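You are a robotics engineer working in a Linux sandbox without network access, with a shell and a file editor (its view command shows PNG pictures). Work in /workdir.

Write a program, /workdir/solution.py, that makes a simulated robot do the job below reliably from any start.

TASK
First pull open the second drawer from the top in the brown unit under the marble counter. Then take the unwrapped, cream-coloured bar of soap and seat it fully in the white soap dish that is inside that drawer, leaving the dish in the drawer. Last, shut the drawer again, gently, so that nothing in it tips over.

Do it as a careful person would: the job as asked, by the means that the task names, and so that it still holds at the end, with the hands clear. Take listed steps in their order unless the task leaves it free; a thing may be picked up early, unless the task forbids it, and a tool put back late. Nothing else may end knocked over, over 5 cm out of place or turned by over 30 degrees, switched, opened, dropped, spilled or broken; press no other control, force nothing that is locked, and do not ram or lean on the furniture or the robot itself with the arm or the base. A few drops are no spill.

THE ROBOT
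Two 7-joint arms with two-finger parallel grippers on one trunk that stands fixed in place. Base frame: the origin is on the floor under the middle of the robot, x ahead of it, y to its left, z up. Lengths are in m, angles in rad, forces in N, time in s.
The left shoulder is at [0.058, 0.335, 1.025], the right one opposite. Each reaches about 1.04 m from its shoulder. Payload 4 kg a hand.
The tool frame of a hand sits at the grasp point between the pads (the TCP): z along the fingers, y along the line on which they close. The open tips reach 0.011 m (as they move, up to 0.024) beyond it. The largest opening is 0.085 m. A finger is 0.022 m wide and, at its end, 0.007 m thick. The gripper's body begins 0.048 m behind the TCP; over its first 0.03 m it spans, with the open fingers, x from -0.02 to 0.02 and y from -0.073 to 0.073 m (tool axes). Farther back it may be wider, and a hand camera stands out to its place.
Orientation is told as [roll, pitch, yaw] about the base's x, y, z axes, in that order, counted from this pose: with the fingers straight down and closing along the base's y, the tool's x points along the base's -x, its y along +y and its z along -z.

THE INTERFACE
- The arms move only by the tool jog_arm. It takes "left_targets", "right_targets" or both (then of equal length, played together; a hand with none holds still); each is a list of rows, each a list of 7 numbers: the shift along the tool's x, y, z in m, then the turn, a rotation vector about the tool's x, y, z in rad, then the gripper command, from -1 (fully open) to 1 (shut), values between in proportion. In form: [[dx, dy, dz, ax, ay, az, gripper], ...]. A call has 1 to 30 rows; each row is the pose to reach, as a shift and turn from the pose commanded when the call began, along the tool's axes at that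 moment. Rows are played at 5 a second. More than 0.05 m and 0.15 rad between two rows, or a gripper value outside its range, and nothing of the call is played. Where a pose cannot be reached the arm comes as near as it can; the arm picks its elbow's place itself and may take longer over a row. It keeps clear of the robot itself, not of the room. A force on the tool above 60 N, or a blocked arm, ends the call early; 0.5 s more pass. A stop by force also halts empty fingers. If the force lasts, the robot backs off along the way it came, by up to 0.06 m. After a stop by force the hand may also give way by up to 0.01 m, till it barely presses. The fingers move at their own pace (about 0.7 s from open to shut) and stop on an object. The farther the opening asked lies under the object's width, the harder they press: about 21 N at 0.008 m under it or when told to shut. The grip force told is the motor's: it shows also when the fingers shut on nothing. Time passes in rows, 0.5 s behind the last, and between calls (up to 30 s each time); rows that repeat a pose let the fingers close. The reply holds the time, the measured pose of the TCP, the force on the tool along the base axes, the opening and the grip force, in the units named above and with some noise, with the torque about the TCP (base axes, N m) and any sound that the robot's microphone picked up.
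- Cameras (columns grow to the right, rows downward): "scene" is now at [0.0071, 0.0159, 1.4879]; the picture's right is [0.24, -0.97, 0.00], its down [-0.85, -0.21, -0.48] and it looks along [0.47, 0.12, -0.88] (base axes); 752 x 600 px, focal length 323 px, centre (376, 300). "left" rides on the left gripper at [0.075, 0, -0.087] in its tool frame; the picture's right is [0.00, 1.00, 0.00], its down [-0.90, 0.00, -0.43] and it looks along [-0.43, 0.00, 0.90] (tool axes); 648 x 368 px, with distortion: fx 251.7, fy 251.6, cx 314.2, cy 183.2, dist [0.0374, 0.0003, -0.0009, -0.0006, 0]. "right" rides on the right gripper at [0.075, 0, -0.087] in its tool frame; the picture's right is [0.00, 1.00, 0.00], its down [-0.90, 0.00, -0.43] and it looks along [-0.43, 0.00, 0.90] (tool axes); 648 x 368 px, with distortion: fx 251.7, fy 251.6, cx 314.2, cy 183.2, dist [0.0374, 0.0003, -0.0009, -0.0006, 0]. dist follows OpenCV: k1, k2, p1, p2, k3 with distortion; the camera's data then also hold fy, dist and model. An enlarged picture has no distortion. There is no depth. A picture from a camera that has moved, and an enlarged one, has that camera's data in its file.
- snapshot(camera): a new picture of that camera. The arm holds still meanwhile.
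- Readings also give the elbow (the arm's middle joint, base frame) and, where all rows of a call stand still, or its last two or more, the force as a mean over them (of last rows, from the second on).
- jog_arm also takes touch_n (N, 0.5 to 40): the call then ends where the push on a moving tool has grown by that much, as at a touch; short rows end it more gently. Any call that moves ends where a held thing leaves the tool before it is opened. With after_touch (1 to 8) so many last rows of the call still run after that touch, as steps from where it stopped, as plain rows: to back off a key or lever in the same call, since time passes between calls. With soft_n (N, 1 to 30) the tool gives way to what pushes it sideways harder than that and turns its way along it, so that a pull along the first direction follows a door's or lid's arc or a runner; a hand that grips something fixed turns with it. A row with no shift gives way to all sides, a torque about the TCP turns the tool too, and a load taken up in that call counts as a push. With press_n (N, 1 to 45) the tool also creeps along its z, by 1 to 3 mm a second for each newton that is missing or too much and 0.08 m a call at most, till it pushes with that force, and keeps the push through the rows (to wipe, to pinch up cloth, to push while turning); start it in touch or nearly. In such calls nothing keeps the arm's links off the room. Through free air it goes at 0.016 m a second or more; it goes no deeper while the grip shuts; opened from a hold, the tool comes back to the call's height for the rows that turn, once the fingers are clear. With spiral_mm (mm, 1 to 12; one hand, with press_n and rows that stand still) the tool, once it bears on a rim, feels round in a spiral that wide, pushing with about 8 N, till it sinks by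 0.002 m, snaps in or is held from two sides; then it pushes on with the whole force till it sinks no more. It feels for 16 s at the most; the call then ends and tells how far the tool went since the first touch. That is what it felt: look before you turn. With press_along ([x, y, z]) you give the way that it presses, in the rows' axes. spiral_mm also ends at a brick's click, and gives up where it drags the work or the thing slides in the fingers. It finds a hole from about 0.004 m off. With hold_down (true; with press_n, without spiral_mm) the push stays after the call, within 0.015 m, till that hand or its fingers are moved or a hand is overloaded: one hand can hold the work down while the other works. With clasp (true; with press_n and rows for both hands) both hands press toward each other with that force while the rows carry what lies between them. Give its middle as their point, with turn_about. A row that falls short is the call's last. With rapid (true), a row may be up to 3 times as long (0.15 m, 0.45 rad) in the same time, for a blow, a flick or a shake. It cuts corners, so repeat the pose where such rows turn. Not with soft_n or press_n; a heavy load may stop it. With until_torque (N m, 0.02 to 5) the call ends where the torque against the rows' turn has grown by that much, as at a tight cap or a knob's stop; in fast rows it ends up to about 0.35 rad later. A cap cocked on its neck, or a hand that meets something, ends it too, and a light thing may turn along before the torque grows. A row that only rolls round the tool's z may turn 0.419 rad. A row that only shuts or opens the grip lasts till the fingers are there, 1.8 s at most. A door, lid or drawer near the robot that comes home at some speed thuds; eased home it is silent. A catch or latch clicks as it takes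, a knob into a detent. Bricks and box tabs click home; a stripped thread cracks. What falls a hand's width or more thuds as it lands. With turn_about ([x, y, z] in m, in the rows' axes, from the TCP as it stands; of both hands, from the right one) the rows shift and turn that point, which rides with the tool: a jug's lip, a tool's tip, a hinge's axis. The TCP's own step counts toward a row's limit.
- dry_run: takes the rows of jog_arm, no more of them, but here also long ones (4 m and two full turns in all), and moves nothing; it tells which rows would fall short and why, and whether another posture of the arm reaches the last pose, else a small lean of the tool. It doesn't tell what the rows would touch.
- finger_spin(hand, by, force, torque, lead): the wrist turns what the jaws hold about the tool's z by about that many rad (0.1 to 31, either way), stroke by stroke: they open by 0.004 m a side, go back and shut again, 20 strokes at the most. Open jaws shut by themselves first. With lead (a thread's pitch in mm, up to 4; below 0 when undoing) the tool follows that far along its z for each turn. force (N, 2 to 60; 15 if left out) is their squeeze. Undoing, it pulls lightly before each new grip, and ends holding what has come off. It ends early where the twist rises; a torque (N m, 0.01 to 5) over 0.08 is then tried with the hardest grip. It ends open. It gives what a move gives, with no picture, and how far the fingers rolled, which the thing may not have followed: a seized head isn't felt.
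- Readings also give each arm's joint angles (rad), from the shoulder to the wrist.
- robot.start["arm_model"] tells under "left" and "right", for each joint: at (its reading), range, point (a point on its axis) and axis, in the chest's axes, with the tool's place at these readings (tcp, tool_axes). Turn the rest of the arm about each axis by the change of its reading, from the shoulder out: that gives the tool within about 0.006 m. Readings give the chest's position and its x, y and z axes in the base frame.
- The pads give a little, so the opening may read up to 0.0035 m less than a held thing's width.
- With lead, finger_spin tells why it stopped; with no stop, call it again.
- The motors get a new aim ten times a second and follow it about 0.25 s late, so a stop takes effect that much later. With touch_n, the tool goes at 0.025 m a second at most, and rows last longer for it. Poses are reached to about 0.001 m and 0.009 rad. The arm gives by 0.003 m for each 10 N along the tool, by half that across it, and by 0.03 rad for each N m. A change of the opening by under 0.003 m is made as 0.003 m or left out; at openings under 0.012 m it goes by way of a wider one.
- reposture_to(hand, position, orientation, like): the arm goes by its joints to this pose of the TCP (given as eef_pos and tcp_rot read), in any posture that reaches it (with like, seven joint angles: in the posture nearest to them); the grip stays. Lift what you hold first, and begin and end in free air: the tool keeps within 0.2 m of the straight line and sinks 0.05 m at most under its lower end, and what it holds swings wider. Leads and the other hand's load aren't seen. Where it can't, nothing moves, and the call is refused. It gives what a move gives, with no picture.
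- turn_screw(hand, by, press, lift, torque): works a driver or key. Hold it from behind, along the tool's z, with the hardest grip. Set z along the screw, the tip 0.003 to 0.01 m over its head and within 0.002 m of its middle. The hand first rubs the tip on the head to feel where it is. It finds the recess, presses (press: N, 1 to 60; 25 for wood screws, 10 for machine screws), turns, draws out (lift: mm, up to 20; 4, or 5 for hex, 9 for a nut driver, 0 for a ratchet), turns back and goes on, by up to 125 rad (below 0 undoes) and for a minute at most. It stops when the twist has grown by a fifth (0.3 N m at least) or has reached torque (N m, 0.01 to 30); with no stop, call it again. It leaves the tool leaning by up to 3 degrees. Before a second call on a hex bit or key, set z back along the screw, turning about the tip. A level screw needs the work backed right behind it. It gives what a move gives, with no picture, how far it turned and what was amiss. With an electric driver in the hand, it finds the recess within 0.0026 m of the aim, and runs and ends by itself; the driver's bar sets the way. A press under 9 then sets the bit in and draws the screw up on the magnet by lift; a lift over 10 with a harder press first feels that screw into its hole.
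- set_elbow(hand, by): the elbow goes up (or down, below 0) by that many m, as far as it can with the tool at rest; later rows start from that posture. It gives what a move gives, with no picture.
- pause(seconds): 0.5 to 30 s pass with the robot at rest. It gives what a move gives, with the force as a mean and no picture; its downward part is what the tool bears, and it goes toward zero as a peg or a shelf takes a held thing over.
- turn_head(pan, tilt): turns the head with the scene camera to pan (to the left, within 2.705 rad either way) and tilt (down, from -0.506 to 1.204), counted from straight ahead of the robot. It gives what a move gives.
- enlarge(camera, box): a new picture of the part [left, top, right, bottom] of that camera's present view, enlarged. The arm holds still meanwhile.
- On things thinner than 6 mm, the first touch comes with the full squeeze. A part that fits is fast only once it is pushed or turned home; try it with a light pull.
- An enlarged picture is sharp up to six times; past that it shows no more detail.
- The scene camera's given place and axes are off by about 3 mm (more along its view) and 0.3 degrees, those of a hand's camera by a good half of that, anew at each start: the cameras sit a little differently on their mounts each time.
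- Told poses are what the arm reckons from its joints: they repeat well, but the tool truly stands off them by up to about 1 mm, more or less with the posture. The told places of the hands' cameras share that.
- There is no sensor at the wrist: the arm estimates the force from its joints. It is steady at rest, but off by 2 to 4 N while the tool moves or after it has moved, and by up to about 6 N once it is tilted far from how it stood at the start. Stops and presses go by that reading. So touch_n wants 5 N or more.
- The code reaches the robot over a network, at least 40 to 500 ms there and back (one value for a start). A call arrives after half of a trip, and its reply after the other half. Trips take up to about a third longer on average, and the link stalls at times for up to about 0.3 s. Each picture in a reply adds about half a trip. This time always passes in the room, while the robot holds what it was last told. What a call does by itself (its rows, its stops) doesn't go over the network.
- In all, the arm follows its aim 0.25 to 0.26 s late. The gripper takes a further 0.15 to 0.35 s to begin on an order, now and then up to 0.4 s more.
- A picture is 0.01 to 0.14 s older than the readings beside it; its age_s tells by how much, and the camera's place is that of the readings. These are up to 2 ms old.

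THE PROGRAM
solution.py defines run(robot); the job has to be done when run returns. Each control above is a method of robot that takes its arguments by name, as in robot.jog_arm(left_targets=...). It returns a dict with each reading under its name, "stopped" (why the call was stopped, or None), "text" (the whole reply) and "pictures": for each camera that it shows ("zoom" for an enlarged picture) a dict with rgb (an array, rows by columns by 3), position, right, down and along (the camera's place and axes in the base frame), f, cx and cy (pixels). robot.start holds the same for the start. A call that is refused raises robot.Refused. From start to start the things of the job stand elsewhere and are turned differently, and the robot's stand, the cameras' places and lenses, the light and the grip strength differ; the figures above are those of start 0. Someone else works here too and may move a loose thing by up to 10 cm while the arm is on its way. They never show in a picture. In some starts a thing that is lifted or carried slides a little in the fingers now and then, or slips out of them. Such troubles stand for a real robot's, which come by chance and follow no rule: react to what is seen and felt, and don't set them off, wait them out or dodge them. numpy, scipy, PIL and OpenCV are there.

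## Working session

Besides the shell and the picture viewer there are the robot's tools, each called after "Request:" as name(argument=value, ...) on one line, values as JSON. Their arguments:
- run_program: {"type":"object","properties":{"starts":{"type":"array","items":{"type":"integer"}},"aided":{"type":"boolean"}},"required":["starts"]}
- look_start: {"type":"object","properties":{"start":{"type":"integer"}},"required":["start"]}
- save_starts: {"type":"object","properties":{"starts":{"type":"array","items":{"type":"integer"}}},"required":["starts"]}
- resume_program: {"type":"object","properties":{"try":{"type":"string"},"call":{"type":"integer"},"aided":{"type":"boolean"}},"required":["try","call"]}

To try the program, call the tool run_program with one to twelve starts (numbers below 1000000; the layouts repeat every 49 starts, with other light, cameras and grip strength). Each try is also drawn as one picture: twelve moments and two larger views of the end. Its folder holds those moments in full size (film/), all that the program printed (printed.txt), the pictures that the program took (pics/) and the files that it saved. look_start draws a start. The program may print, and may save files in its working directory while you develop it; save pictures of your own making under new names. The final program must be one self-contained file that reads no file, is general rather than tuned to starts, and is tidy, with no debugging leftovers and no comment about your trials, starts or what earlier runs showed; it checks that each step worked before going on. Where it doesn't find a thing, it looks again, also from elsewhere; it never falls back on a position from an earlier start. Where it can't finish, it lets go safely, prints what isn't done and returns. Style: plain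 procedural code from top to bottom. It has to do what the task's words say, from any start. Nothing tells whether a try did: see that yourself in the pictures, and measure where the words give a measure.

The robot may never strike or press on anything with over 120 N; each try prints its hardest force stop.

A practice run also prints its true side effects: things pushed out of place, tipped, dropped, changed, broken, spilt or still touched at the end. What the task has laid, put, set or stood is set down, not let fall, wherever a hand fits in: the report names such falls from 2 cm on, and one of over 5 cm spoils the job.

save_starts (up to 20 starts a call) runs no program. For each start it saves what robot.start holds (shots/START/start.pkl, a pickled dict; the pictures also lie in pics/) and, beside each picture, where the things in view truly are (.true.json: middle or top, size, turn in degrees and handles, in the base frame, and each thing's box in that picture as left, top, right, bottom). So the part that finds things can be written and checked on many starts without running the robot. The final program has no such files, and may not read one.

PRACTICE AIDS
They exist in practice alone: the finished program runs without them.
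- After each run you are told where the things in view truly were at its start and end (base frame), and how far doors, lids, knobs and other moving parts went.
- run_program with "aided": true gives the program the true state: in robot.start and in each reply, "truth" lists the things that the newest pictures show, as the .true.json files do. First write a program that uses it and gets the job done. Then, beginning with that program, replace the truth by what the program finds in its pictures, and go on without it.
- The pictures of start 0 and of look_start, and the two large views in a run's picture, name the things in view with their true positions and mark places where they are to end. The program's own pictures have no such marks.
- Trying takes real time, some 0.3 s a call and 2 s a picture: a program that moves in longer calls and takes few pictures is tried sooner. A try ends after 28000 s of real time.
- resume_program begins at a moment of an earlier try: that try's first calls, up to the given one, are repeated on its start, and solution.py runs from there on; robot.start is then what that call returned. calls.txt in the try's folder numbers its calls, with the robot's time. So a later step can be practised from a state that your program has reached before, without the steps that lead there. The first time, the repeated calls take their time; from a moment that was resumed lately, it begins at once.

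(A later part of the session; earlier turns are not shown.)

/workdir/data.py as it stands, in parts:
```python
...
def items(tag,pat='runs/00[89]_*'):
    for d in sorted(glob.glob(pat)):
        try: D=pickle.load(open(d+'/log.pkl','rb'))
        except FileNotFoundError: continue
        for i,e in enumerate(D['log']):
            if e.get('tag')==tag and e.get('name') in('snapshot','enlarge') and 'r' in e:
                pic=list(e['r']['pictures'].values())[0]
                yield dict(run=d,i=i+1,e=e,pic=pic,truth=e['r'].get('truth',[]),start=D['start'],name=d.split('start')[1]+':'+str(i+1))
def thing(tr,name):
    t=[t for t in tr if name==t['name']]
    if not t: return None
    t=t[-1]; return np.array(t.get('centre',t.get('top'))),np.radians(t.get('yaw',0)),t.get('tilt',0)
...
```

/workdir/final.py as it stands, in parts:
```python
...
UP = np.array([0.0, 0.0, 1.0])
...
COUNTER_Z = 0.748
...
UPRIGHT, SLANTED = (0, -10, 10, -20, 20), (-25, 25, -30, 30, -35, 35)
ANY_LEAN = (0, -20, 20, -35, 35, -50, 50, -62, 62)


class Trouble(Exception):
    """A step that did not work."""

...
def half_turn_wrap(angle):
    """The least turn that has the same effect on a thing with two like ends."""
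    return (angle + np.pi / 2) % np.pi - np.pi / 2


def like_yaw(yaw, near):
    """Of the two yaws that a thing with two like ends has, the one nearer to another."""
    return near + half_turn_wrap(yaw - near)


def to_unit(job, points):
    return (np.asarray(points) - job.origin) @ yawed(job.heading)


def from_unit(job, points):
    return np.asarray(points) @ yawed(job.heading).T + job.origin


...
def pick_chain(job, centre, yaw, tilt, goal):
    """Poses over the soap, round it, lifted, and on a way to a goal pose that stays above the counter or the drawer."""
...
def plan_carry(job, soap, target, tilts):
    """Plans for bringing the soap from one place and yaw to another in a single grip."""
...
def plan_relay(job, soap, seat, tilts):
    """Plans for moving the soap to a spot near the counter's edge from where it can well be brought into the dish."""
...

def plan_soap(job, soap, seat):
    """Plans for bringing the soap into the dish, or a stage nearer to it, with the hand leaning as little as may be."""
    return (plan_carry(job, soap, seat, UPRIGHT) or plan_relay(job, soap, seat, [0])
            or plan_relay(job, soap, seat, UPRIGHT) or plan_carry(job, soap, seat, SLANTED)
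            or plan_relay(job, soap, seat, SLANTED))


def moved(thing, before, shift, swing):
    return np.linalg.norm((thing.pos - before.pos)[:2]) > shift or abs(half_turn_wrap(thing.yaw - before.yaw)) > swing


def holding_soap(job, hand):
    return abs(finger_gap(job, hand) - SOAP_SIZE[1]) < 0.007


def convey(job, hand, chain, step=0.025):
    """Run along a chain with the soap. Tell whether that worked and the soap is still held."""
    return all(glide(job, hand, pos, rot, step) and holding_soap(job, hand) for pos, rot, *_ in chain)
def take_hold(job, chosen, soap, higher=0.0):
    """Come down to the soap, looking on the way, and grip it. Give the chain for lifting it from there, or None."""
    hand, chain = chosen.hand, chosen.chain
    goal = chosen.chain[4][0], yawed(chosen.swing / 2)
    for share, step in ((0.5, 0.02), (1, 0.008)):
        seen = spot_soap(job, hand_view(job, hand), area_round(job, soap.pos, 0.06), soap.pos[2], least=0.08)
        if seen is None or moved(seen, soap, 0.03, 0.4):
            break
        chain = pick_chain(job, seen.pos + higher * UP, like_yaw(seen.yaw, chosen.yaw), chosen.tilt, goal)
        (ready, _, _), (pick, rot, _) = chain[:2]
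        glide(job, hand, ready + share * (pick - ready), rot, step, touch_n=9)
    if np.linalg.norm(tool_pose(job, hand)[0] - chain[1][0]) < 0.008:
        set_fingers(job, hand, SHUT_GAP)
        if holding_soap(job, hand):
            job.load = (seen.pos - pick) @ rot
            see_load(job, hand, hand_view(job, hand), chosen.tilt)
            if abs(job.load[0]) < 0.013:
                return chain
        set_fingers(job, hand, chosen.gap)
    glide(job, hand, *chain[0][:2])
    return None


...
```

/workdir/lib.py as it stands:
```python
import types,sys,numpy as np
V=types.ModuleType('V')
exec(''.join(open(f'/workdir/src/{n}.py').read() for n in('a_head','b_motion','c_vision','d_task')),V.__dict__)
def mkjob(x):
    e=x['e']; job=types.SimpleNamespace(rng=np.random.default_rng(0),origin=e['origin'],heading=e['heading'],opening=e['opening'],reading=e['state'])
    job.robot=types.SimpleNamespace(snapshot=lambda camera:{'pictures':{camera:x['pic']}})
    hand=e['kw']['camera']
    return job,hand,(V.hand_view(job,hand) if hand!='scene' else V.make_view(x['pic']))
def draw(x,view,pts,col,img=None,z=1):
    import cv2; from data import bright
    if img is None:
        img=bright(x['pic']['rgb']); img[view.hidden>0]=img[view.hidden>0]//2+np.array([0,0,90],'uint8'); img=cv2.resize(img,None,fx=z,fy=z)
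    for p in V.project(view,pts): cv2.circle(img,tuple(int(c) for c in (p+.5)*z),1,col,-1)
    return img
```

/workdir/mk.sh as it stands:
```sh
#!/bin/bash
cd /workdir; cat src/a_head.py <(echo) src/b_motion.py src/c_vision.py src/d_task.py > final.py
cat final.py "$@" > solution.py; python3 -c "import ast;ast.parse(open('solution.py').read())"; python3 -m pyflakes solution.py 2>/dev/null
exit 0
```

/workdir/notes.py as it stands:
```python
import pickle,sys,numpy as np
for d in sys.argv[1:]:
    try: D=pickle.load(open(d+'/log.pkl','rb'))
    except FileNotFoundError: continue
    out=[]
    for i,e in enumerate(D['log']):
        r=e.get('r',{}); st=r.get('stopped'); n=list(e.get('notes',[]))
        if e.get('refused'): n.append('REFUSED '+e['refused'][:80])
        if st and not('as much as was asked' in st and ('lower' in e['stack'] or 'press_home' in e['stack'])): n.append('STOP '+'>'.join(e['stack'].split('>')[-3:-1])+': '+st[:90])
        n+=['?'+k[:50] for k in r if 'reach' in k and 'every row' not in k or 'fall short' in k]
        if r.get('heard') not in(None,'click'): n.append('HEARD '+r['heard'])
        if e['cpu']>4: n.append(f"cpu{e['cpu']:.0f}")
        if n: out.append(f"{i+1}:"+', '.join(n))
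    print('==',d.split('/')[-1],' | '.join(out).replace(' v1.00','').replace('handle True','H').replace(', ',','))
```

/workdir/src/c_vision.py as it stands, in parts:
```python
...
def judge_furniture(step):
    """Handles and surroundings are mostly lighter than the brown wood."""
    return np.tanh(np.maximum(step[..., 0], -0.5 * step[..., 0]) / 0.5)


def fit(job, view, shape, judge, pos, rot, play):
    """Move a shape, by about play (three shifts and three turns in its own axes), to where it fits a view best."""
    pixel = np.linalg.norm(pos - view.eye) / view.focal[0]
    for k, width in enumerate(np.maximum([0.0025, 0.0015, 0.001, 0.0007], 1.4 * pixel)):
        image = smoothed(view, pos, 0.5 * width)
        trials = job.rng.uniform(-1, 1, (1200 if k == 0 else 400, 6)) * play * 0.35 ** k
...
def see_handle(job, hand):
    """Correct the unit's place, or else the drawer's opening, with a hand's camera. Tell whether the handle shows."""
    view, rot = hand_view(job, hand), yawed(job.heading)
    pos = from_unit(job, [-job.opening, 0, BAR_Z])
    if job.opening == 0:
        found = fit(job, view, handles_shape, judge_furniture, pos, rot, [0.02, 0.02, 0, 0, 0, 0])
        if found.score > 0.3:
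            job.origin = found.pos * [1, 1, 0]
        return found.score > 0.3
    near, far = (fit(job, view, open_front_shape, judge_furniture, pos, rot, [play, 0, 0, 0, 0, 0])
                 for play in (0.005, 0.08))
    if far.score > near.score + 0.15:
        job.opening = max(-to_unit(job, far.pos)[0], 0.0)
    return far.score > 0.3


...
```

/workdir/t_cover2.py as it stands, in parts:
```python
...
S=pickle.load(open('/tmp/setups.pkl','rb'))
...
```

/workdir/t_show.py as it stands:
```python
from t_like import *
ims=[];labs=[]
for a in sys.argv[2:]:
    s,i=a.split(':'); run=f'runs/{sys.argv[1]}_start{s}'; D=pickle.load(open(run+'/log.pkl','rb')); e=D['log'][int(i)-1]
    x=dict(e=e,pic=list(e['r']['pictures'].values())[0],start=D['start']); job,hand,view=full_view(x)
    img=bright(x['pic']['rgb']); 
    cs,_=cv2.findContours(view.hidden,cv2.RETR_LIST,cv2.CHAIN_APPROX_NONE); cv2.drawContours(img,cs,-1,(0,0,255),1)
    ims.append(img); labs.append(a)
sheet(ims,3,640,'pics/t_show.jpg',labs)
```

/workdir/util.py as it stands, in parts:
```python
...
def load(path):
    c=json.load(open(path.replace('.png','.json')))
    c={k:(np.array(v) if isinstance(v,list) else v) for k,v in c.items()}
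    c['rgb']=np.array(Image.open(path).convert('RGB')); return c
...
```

```bash
cd /workdir && python3 - <<'E'
p='src/c_vision.py'; s=open(p).read()
s=s.replace('''    return np.tanh(np.maximum(step[..., 0], -0.5 * step[..., 0]) / 0.5)

''','''    return np.tanh(np.maximum(step[..., 0], -0.5 * step[..., 0]) / 0.5)


def judge_open_front(step):
    """The floor and the drawer's inside may be as dark as the brown wood, but they are less red."""
    return np.tanh(np.maximum(step[..., 0], -0.5 * step[..., 0]) / 0.5 + np.maximum(-step[..., 2], 0) / 0.08)

''')
s=s.replace("open_front_shape, judge_furniture","open_front_shape, judge_open_front")
open(p,'w').write(s)
E
cat t_plan.py | head -30; cat > t_moved.py <<'E'
import pickle,glob,numpy as np
from data import thing
for run in sorted(glob.glob('runs/01[4-9]_*')+glob.glob('runs/02*_*')):
    try: D=pickle.load(open(run+'/log.pkl','rb'))
    except Exception: continue
    for name in('bar of soap','soap dish'):
        prev=None
        for i,e in enumerate(D['log']):
            if 'r' not in e or not e['r'].get('pictures'): continue
            if name=='bar of soap' and 'convey' in ' '.join(x['stack'] for x in D['log'][:i]): break
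            if name=='soap dish' and (e['tag'] not in('find_dish','find_soap','take_hold','put_in_dish') or 'lower' in ' '.join(x['stack'] for x in D['log'][:i] if 'put_in' in x['stack'])): continue
            t=thing(e['r'].get('truth') or [],name)
            if t is None: continue
            if prev is not None and np.linalg.norm((t[0]-prev[0])[:2])>0.015: print(run[5:].replace('_start',':'),name[-4:],prev[0][:2].round(2),'d',((t[0]-prev[0])[:2]*100).round(),'yaw',round(np.degrees(t[1]-prev[1])),end=' | ')
            prev=t
E
python3 t_moved.py
```

```text
from lib import *; from data import *
import time
from types import SimpleNamespace as NS
def job_at(run,i):
    D=pickle.load(open(run+'/log.pkl','rb')); e=D['log'][i-1]
    return NS(rng=np.random.default_rng(0),origin=e['origin'],heading=e['heading'],opening=e['opening'],reading=e['state'],setbacks=0,arms={h:V.arm_model(D['start'],h) for h in V.HANDS},gap={h:0.085 for h in V.HANDS}),e['r']['truth'],D
def why(job,hand,chain,seeds=300):
    arm=job.arms[hand]; out=[]
    for pos,rot,op in chain:
        st=np.linalg.norm(pos-0.309*rot[:,2]-arm.points[1])
        g=job.rng.uniform([-1.6,0,-1.8,0.4,-3,-2,-3],[1.6,1.9,1.8,2.3,3,2,3],(seeds,7))
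        q,ok=V.inverse(arm,g,np.tile(pos,(seeds,1)),np.tile(rot,(seeds,1,1)),40)
        c=V.clearance(job,hand,q[ok],op,False) if ok.any() else [-9]
        out.append(f'{st:.2f}/{ok.sum()}/{max(c)*1000:.0f}')
    return ' '.join(out)
if __name__=='__main__':
  for run,i in(('runs/019_start27',17),('runs/019_start33',23),('runs/019_start30',61)):
    job,T,D=job_at(run,i); d=thing(T,'soap dish'); seat=V.seat_in(NS(pos=d[0],yaw=d[1]))
    print(run,'dish unit',V.to_unit(job,d[0]).round(3),round(np.degrees(V.half_turn_wrap(d[1]-job.heading))),'robot',V.to_unit(job,np.zeros(3)).round(2),round(np.degrees(job.heading)))
    if '30' in run: s=thing(T,'bar of soap'); seat=NS(pos=s[0],yaw=s[1]); print(V.to_unit(job,s[0]).round(3),round(np.degrees(V.half_turn_wrap(s[1]-job.heading))))
    for hand in V.HANDS:
      for flip in(0,np.pi):
        for tilt in(0,-20,20):
            print(hand,round(flip),tilt,why(job,hand,V.put_chain(job,seat.pos,seat.yaw+flip,np.radians(tilt)),100))
016:10 soap [0.66 0.3 ] d [-6. -5.] yaw -18 | 016:11 soap [0.84 0.2 ] d [3. 7.] yaw 5 | 016:4 soap [0.71 0.07] d [ 5. -1.] yaw -3 | 016:5 soap [0.72 0.24] d [-5.  8.] yaw 26 | 017:22 soap [0.86 0.14] d [ 2. -4.] yaw -1 | 017:3 soap [0.72 0.47] d [ 5. -6.] yaw 5 | 019:31 soap [0.66 0.21] d [ 8. -2.] yaw -9 | 019:35 soap [0.5  0.48] d [ 6. -4.] yaw -2 | 020:24 soap [ 0.82 -0.18] d [-6.  0.] yaw 1 | 021:30 dish [ 0.54 -0.09] d [ 2. -2.] yaw 0 | 021:51 soap [0.91 0.08] d [-6.  6.] yaw -1 | 022:20 soap [0.74 0.22] d [ 5. -4.] yaw -2 | 022:27 soap [0.78 0.19] d [10.  1.] yaw 23 | 022:76 soap [0.78 0.19] d [ 7. -4.] yaw 6 | 023:32 soap [0.56 0.39] d [ 0. -7.] yaw 20 | 024:66 soap [0.85 0.03] d [ 1. -6.] yaw -3 | 025:17 soap [0.85 0.03] d [-4. -4.] yaw 0 | 025:20 soap [0.74 0.22] d [ 8. -5.] yaw -3 | 026:31 soap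 [0.66 0.21] d [6. 7.] yaw 1 | 026:63 soap [0.77 0.18] d [1. 5.] yaw -7 | 026:69 soap [0.74 0.22] d [6. 7.] yaw 2 | 026:77 soap [0.55 0.48] d [ 3. -9.] yaw -1 | 027:76 soap [0.78 0.19] d [8. 2.] yaw 18 | 
```

```bash
cd /workdir && cat > t_skew.py <<'E'
import sys; sys.argv=['x','0']
from t_cover2 import *
from multiprocessing import Pool
new={36:(.941,.187,.689,.335,42),37:(.87,.258,.653,.171,-44),38:(.948,-.183,.858,.075,-112),39:(.941,.187,.559,.248,2),40:(.948,-.183,.902,.127,-30),41:(1.011,.187,.72,.377,46),42:(.941,.187,.675,.388,119),43:(.998,-.233,.834,.086,108),44:(.87,.258,.534,.322,159),45:(.799,.47,.679,.447,5),46:(.87,.328,.779,.284,-22),47:(1.048,-.183,.907,.047,76)}
import json
first={s:[t for t in json.load(open(f'shots/{s}/pics/000_scene.true.json'))['things']] for s in range(36)}
L={}
for s in range(36):
    sp=thing(first[s],'bar of soap'); L[s]=(S[s][0],S[s][1],NS(pos=sp[0],yaw=sp[1]) if sp else S[s][2])
mid=lambda j:V.from_unit(j,[0.302,0,0])[:2]
for s,(x,y,a,b,c) in new.items():
    k=min(range(36),key=lambda k:np.linalg.norm(mid(S[k][0])-[x,y])); job=NS(**vars(S[k][0])); sh=np.r_[np.array([x,y])-mid(job),0]; job.origin=job.origin+sh
    L[s]=(job,NS(pos=S[k][1].pos+sh,yaw=S[k][1].yaw),NS(pos=np.array([a,b,.763]),yaw=np.radians(c)))
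def need(a):
    s,n=a; job,dish,sp=L[s]; r=np.random.default_rng(1000*s+n); soap=NS(pos=sp.pos.copy(),yaw=sp.yaw)
    if n:
        d=r.uniform(0,2*np.pi); soap.pos[:2]+=r.uniform(.04,.1)*np.array([np.cos(d),np.sin(d)]); soap.yaw+=r.uniform(-.3,.3)
    if V.to_unit(job,soap.pos)[0]<.03: return s,n,0,soap
    for sk in(0,12,-12,24,-24,35,-35,50,-50,70,-70):
        t=NS(pos=soap.pos,yaw=soap.yaw+np.radians(sk))
        if V.plan_carry(job,t,t,V.ANY_LEAN): return s,n,sk,soap
    return s,n,999,soap
if __name__=='__main__':
    far=[s for s in L if L[s][2].pos[0]>.76 or abs(L[s][2].pos[1])>.5]; print(far)
    with Pool(2) as P: R=P.map(need,[(s,n) for s in far for n in range(21)])
    for s in far: print(s,L[s][2].pos[:2].round(2),round(np.degrees(V.half_turn_wrap(L[s][2].yaw))),'as is',[r[2] for r in R if r[0]==s and r[1]==0],'moved',sorted((r[2] for r in R if r[0]==s and r[1] and r[2]),key=abs))
    pickle.dump(R,open('/tmp/skew.pkl','wb'))
E
time python3 t_skew.py
```

```text
[2, 7, 8, 11, 14, 15, 17, 19, 22, 23, 24, 25, 26, 27, 38, 40, 43, 46, 47]
2 [0.91 0.08] -27 as is [0] moved []
7 [0.8  0.19] 7 as is [0] moved []
8 [0.65 0.64] 57 as is [0] moved []
11 [0.84 0.2 ] -27 as is [0] moved []
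14 [0.77 0.18] -25 as is [0] moved []
15 [0.76 0.14] -87 as is [0] moved [12, 12, 12]
17 [0.85 0.03] -7 as is [0] moved []
19 [0.79 0.18] 1 as is [0] moved []
22 [0.86 0.14] -61 as is [0] moved [12, 12, 12, 12, 24, 24, 24]
23 [0.82 0.2 ] 38 as is [0] moved []
24 [ 0.82 -0.18] -1 as is [0] moved []
25 [ 0.79 -0.29] -39 as is [0] moved []
26 [0.86 0.15] 46 as is [0] moved [-12, -12, -12, -12, -24, -24]
27 [0.78 0.19] -45 as is [0] moved []
38 [0.86 0.08] 68 as is [0] moved [-12, -12, -12, -12, 12, -12, -24, -24, -24, -24, 50]
40 [0.9  0.13] -30 as is [0] moved []
43 [0.83 0.09] -72 as is [0] moved [12, 12, 12, 12, 12, 24, 24]
46 [0.78 0.28] -22 as is [0] moved []
47 [0.91 0.05] 76 as is [-24] moved [-12, -12, -12, -24, 24, -24, -24, -24, -35, -35, -35, 35, 50, -50, -50, 70]
real	0m59.502s
user	1m50.741s
sys	0m0.243s
```

```bash
cd /workdir && python3 - <<'E'
p='src/d_task.py'; s=open(p).read()
old=s[s.index("def plan_soap("):s.index("def moved(")]
new='''def plan_soap(job, soap, seat):
    """Plans for bringing the soap into the dish, or a stage nearer to it, with the hand leaning as little as may be.

    A bar on the counter that is out of reach as it lies is gripped askew, and the shutting fingers turn it.
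    """
    for skew in np.radians(SKEWS if soap.pos[2] > COUNTER_Z else [0]):
        bar = SimpleNamespace(pos=soap.pos, yaw=soap.yaw + skew)
        plans = plan_carry(job, bar, bar, ANY_LEAN) and (
            plan_carry(job, bar, seat, UPRIGHT) or plan_relay(job, bar, seat, [0])
            or plan_relay(job, bar, seat, UPRIGHT) or plan_carry(job, bar, seat, SLANTED)
            or plan_relay(job, bar, seat, SLANTED))
        if plans:
            return plans
    return []


'''
s=s.replace(old,new)
s=s.replace("""        chain = pick_chain(job, seen.pos + higher * UP, like_yaw(seen.yaw, chosen.yaw), chosen.tilt, goal)
""","""        yaw = chosen.yaw + half_turn_wrap(seen.yaw - soap.yaw)
        chain = pick_chain(job, seen.pos + higher * UP, yaw, chosen.tilt, goal)
""")
open(p,'w').write(s)
p='src/a_head.py'; s=open(p).read()
s=s.replace('''ANY_LEAN = (0, -20, 20, -35, 35, -50, 50, -62, 62)
''','''ANY_LEAN = (0, -20, 20, -35, 35, -50, 50, -62, 62)

# By how many degrees the open fingers may stand askew round the soap.
SKEWS = (0, -10, 10, -18, 18, -24, 24, -30, 30)
''')
open(p,'w').write(s)
E
./mk.sh src/z_dev.py; awk 'length>120' final.py
```

```text
(no output)
```

Request:
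run_program(starts=[47,96], aided=true)

```text
start 47: the program ran to its end; ended at 209 s after 109 calls; force stops 0; side effects: none; picture: runs/030_start47/film.png
truly, at the start (base frame, m): second vanity drawer middle [1.048, -0.183, 0.538], slid to 0.0 (shut 0.0, open 0.575); bar of soap middle [0.907, 0.047, 0.763], turned 76.0 degrees
truly, at the end (base frame, m): second vanity drawer middle [1.048, -0.183, 0.538], slid to 0.0 (shut 0.0, open 0.575); bar of soap middle [0.952, -0.196, 0.555], turned 5.0 degrees; soap dish middle [0.953, -0.197, 0.542], turned 6.0 degrees; lid middle [0.913, -0.013, 0.578], turned -90.0 degrees; body butter jar middle [0.913, -0.013, 0.555], turned -90.0 degrees; top vanity drawer middle [1.048, -0.183, 0.653], slid to 0.0 (shut 0.0, open 0.575); medicine box middle [1.003, -0.363, 0.561], turned -85.0 degrees; lid middle [1.083, -0.123, 0.578], turned -90.0 degrees; clay mask jar middle [1.083, -0.123, 0.555], turned -90.0 degrees; blue cloth middle [1.159, -0.334, 0.749], its own corners [[1.012, -0.479, 0.749], [1.293, -0.482, 0.749], [1.301, -0.199, 0.749], [1.019, -0.195, 0.749]], 100% lying open; third vanity drawer middle [1.048, -0.183, 0.423], slid to 0.0 (shut 0.0, open 0.575); medicine box middle [1.048, -0.363, 0.561], turned -93.0 degrees
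truly, parts that move: second vanity drawer slides from 0 (shut) to 575 (open) mm: 0 at the start, 0 to 346 on the way, 0 at the end; top vanity drawer slides from 0 (shut) to 575 (open) mm: 0 at the start, 0 to 0 on the way, 0 at the end; third vanity drawer slides from 0 (shut) to 575 (open) mm: 0 at the start, 0 to 0 on the way, 0 at the end; bottom vanity drawer slides from 0 (shut) to 575 (open) mm: 0 at the start, 0 to 0 on the way, 0 at the end

start 96: the program ran to its end; ended at 218 s after 113 calls; force stops 0; side effects: none; picture: runs/030_start96/film.png
truly, at the start (base frame, m): second vanity drawer middle [1.048, -0.183, 0.538], slid to 0.0 (shut 0.0, open 0.575); bar of soap middle [0.907, 0.047, 0.763], turned 76.0 degrees
truly, at the end (base frame, m): second vanity drawer middle [1.048, -0.183, 0.538], slid to 0.0 (shut 0.0, open 0.575); bar of soap middle [0.957, -0.196, 0.555], turned 6.0 degrees; soap dish middle [0.953, -0.196, 0.542], turned 6.0 degrees; lid middle [0.913, -0.013, 0.578], turned -90.0 degrees; top vanity drawer middle [1.048, -0.183, 0.653], slid to 0.0 (shut 0.0, open 0.575); lid middle [1.083, -0.123, 0.578], turned -90.0 degrees; medicine box middle [1.003, -0.363, 0.561], turned -85.0 degrees; clay mask jar middle [1.083, -0.123, 0.555], turned -90.0 degrees; blue cloth middle [1.159, -0.334, 0.749], its own corners [[1.012, -0.479, 0.749], [1.293, -0.482, 0.749], [1.301, -0.199, 0.749], [1.019, -0.195, 0.749]], 100% lying open; medicine box middle [1.048, -0.363, 0.561], turned -93.0 degrees; third vanity drawer middle [1.048, -0.183, 0.423], slid to 0.0 (shut 0.0, open 0.575)
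truly, parts that move: second vanity drawer slides from 0 (shut) to 575 (open) mm: 0 at the start, 0 to 344.3 on the way, 0 at the end; top vanity drawer slides from 0 (shut) to 575 (open) mm: 0 at the start, 0 to 0 on the way, 0 at the end; third vanity drawer slides from 0 (shut) to 575 (open) mm: 0 at the start, 0 to 0 on the way, 0 at the end; bottom vanity drawer slides from 0 (shut) to 575 (open) mm: 0 at the start, 0 to 0 on the way, 0 at the end; spray bottle trigger turns from 0 (shut) to 20 (open) degrees: -0 at the start, -0 to -0 on the way, -0 at the end
```

```bash
cd /workdir && python3 notes.py runs/030_* | cut -c1-2500
```

```text
== 030_start47 4:l grip[35,25]>0.20 | 5:H o0.000 e[5,-1] 0.0d | 17:l grip[55,25]>0.35 | 18:H o0.186 e[12,-1] 0.0d | 28:dish s0.78 e[6,-1] -1d | 29:soap s0.92 v0.61 e[6,-10] 0d L0.35 | 32:r tilt62 relay | 33:soap s0.83 e[4,0] 1d L0.51 | 35:soap s0.80 e[3,0] 1d L0.47 | 38:load [0,0,13] true [-1,1,15] tilt5 | 43:lower 1.9 | 47:dish s0.78 e[6,-1] -2d | 48:soap none (in view) | 49:soap none (in view) | 53:soap s0.92 e[8,1] -1d L0.55 | 56:r tilt-20 | 57:soap s0.88 e[1,-2] -1d L0.52 | 59:soap s0.79 e[1,-1] -2d L0.33 | 62:load [-1,0,10] true [1,0,9] tilt2 | 66:load [0,0,9] true [1,0,9] tilt3,dish s0.68 v0.73 e[0,0] -1d | 69:load [0,0,9] true [1,0,9] tilt3,hover s0.68 v0.61 e[0,-1] -1d | 72:lower -0.4 | 77:dish s0.56 e[0,0] 1d,soap s0.83 e[1,-2] -2d L0.38,seated True | 80:l grip[55,25]>0.07 | 81:H o0.340 e[11,-1] 0.0d | 98:r grip[35,0]>0.00 | 99:H o0.073 e[10,-1] 0.0d
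== 030_start96 4:l grip[35,25]>0.20 | 5:H o0.000 e[0,2] 0.3d | 17:l grip[65,0]>0.35 | 18:H o0.188 e[1,1] 0.3d | 28:dish none (in view) | 31:dish s0.66 e[0,5] -0d | 32:soap s0.87 e[6,5] -1d L0.49 | 38:r tilt62 relay | 39:soap s0.81 e[5,1] 1d L0.46 | 41:soap s0.79 e[5,2] -1d L0.51 | 44:load [1,0,15] true [-1,2,13] tilt5 | 49:lower 1.6 | 53:dish none (in view) | 55:dish s0.73 e[0,5] 0d | 56:soap s0.88 e[1,-6] -3d L0.65 | 59:r tilt-20 | 60:soap s0.80 e[-6,0] -2d L0.53 | 62:soap s0.69 e[5,0] -1d L0.29 | 65:load [5,0,7] true [-3,0,12] tilt2 | 69:load [3,0,8] true [-3,0,13] tilt2,dish s0.61 v0.73 e[-4,0] -0d | 72:load [2,0,9] true [-3,0,13] tilt2,hover s0.77 v0.59 e[-2,0] 0d | 75:lower 1.7 | 80:dish s0.61 e[-3,0] -1d,soap s0.84 e[-6,1] -1d L0.23,seated True | 84:l grip[55,-25]>0.07 | 85:H o0.343 e[1,0] 0.3d | 102:r grip[35,0]>0.00 | 103:H o0.078 e[1,2] 0.3d
```

```bash
cd /workdir && python3 showlog.py 34-44 runs/030_start47 | cut -c1-125 | grep -v snaps; python3 showlog.py 40-45 runs/030_start96 | cut -c1-125 | grep -v snaps; python3 t_show.py 030 47:35 47:38 96:41 96:44 96:62 96:65
```

```text
== runs/030_start47 cpu max 2.9
34 jog_a take_hold>glide>jog t70 r [0.877, 0.01, 0.79] F[-2.4, -1.4, 2.6] g0.0853 o0.340   
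36 jog_a take_hold>glide>jog t74 r [0.902, 0.041, 0.77] F[-2.2, -1.3, 1.4] g0.0853 o0.340   
37 jog_a carry>take_hold>set_fingers t76 r [0.903, 0.041, 0.771] F[-2.8, -0.7, 3.3] g0.0536 o0.340   
39 jog_a convey>glide>jog t78 r [0.9, 0.042, 0.806] F[-2.0, 1.4, -0.8] g0.0536 o0.340   
40 jog_a convey>glide>jog t80 r [0.859, -0.022, 0.809] F[-2.1, -0.6, -1.6] g0.0536 o0.340   
41 jog_a convey>glide>jog t82 r [0.816, -0.083, 0.808] F[-0.9, -0.9, -3.8] g0.0536 o0.340   
42 jog_a convey>glide>jog t83 r [0.816, -0.084, 0.794] F[-1.4, -1.3, -0.6] g0.0536 o0.340   
43 jog_a lower>glide>jog t86 r [0.816, -0.084, 0.771] F[-2.9, -1.9, 1.0] g0.0536 o0.340  stopped in row 12 (right hand): the 
44 jog_a carry>let_go>set_fingers t88 r [0.816, -0.084, 0.77] F[-2.6, -1.7, 0.2] g0.0626 o0.340   
== runs/030_start96 cpu max 3.0
40 jog_a take_hold>glide>jog t84 r [0.881, 0.008, 0.79] F[1.2, 1.1, -0.1] g0.0851 o0.343   
42 jog_a take_hold>glide>jog t87 r [0.901, 0.043, 0.768] F[-0.5, 2.4, 2.0] g0.0851 o0.343   
43 jog_a carry>take_hold>set_fingers t89 r [0.901, 0.044, 0.769] F[-0.3, 0.7, 3.9] g0.0532 o0.343   
45 jog_a convey>glide>jog t91 r [0.9, 0.044, 0.807] F[-0.2, 2.5, -1.9] g0.0532 o0.343   
```

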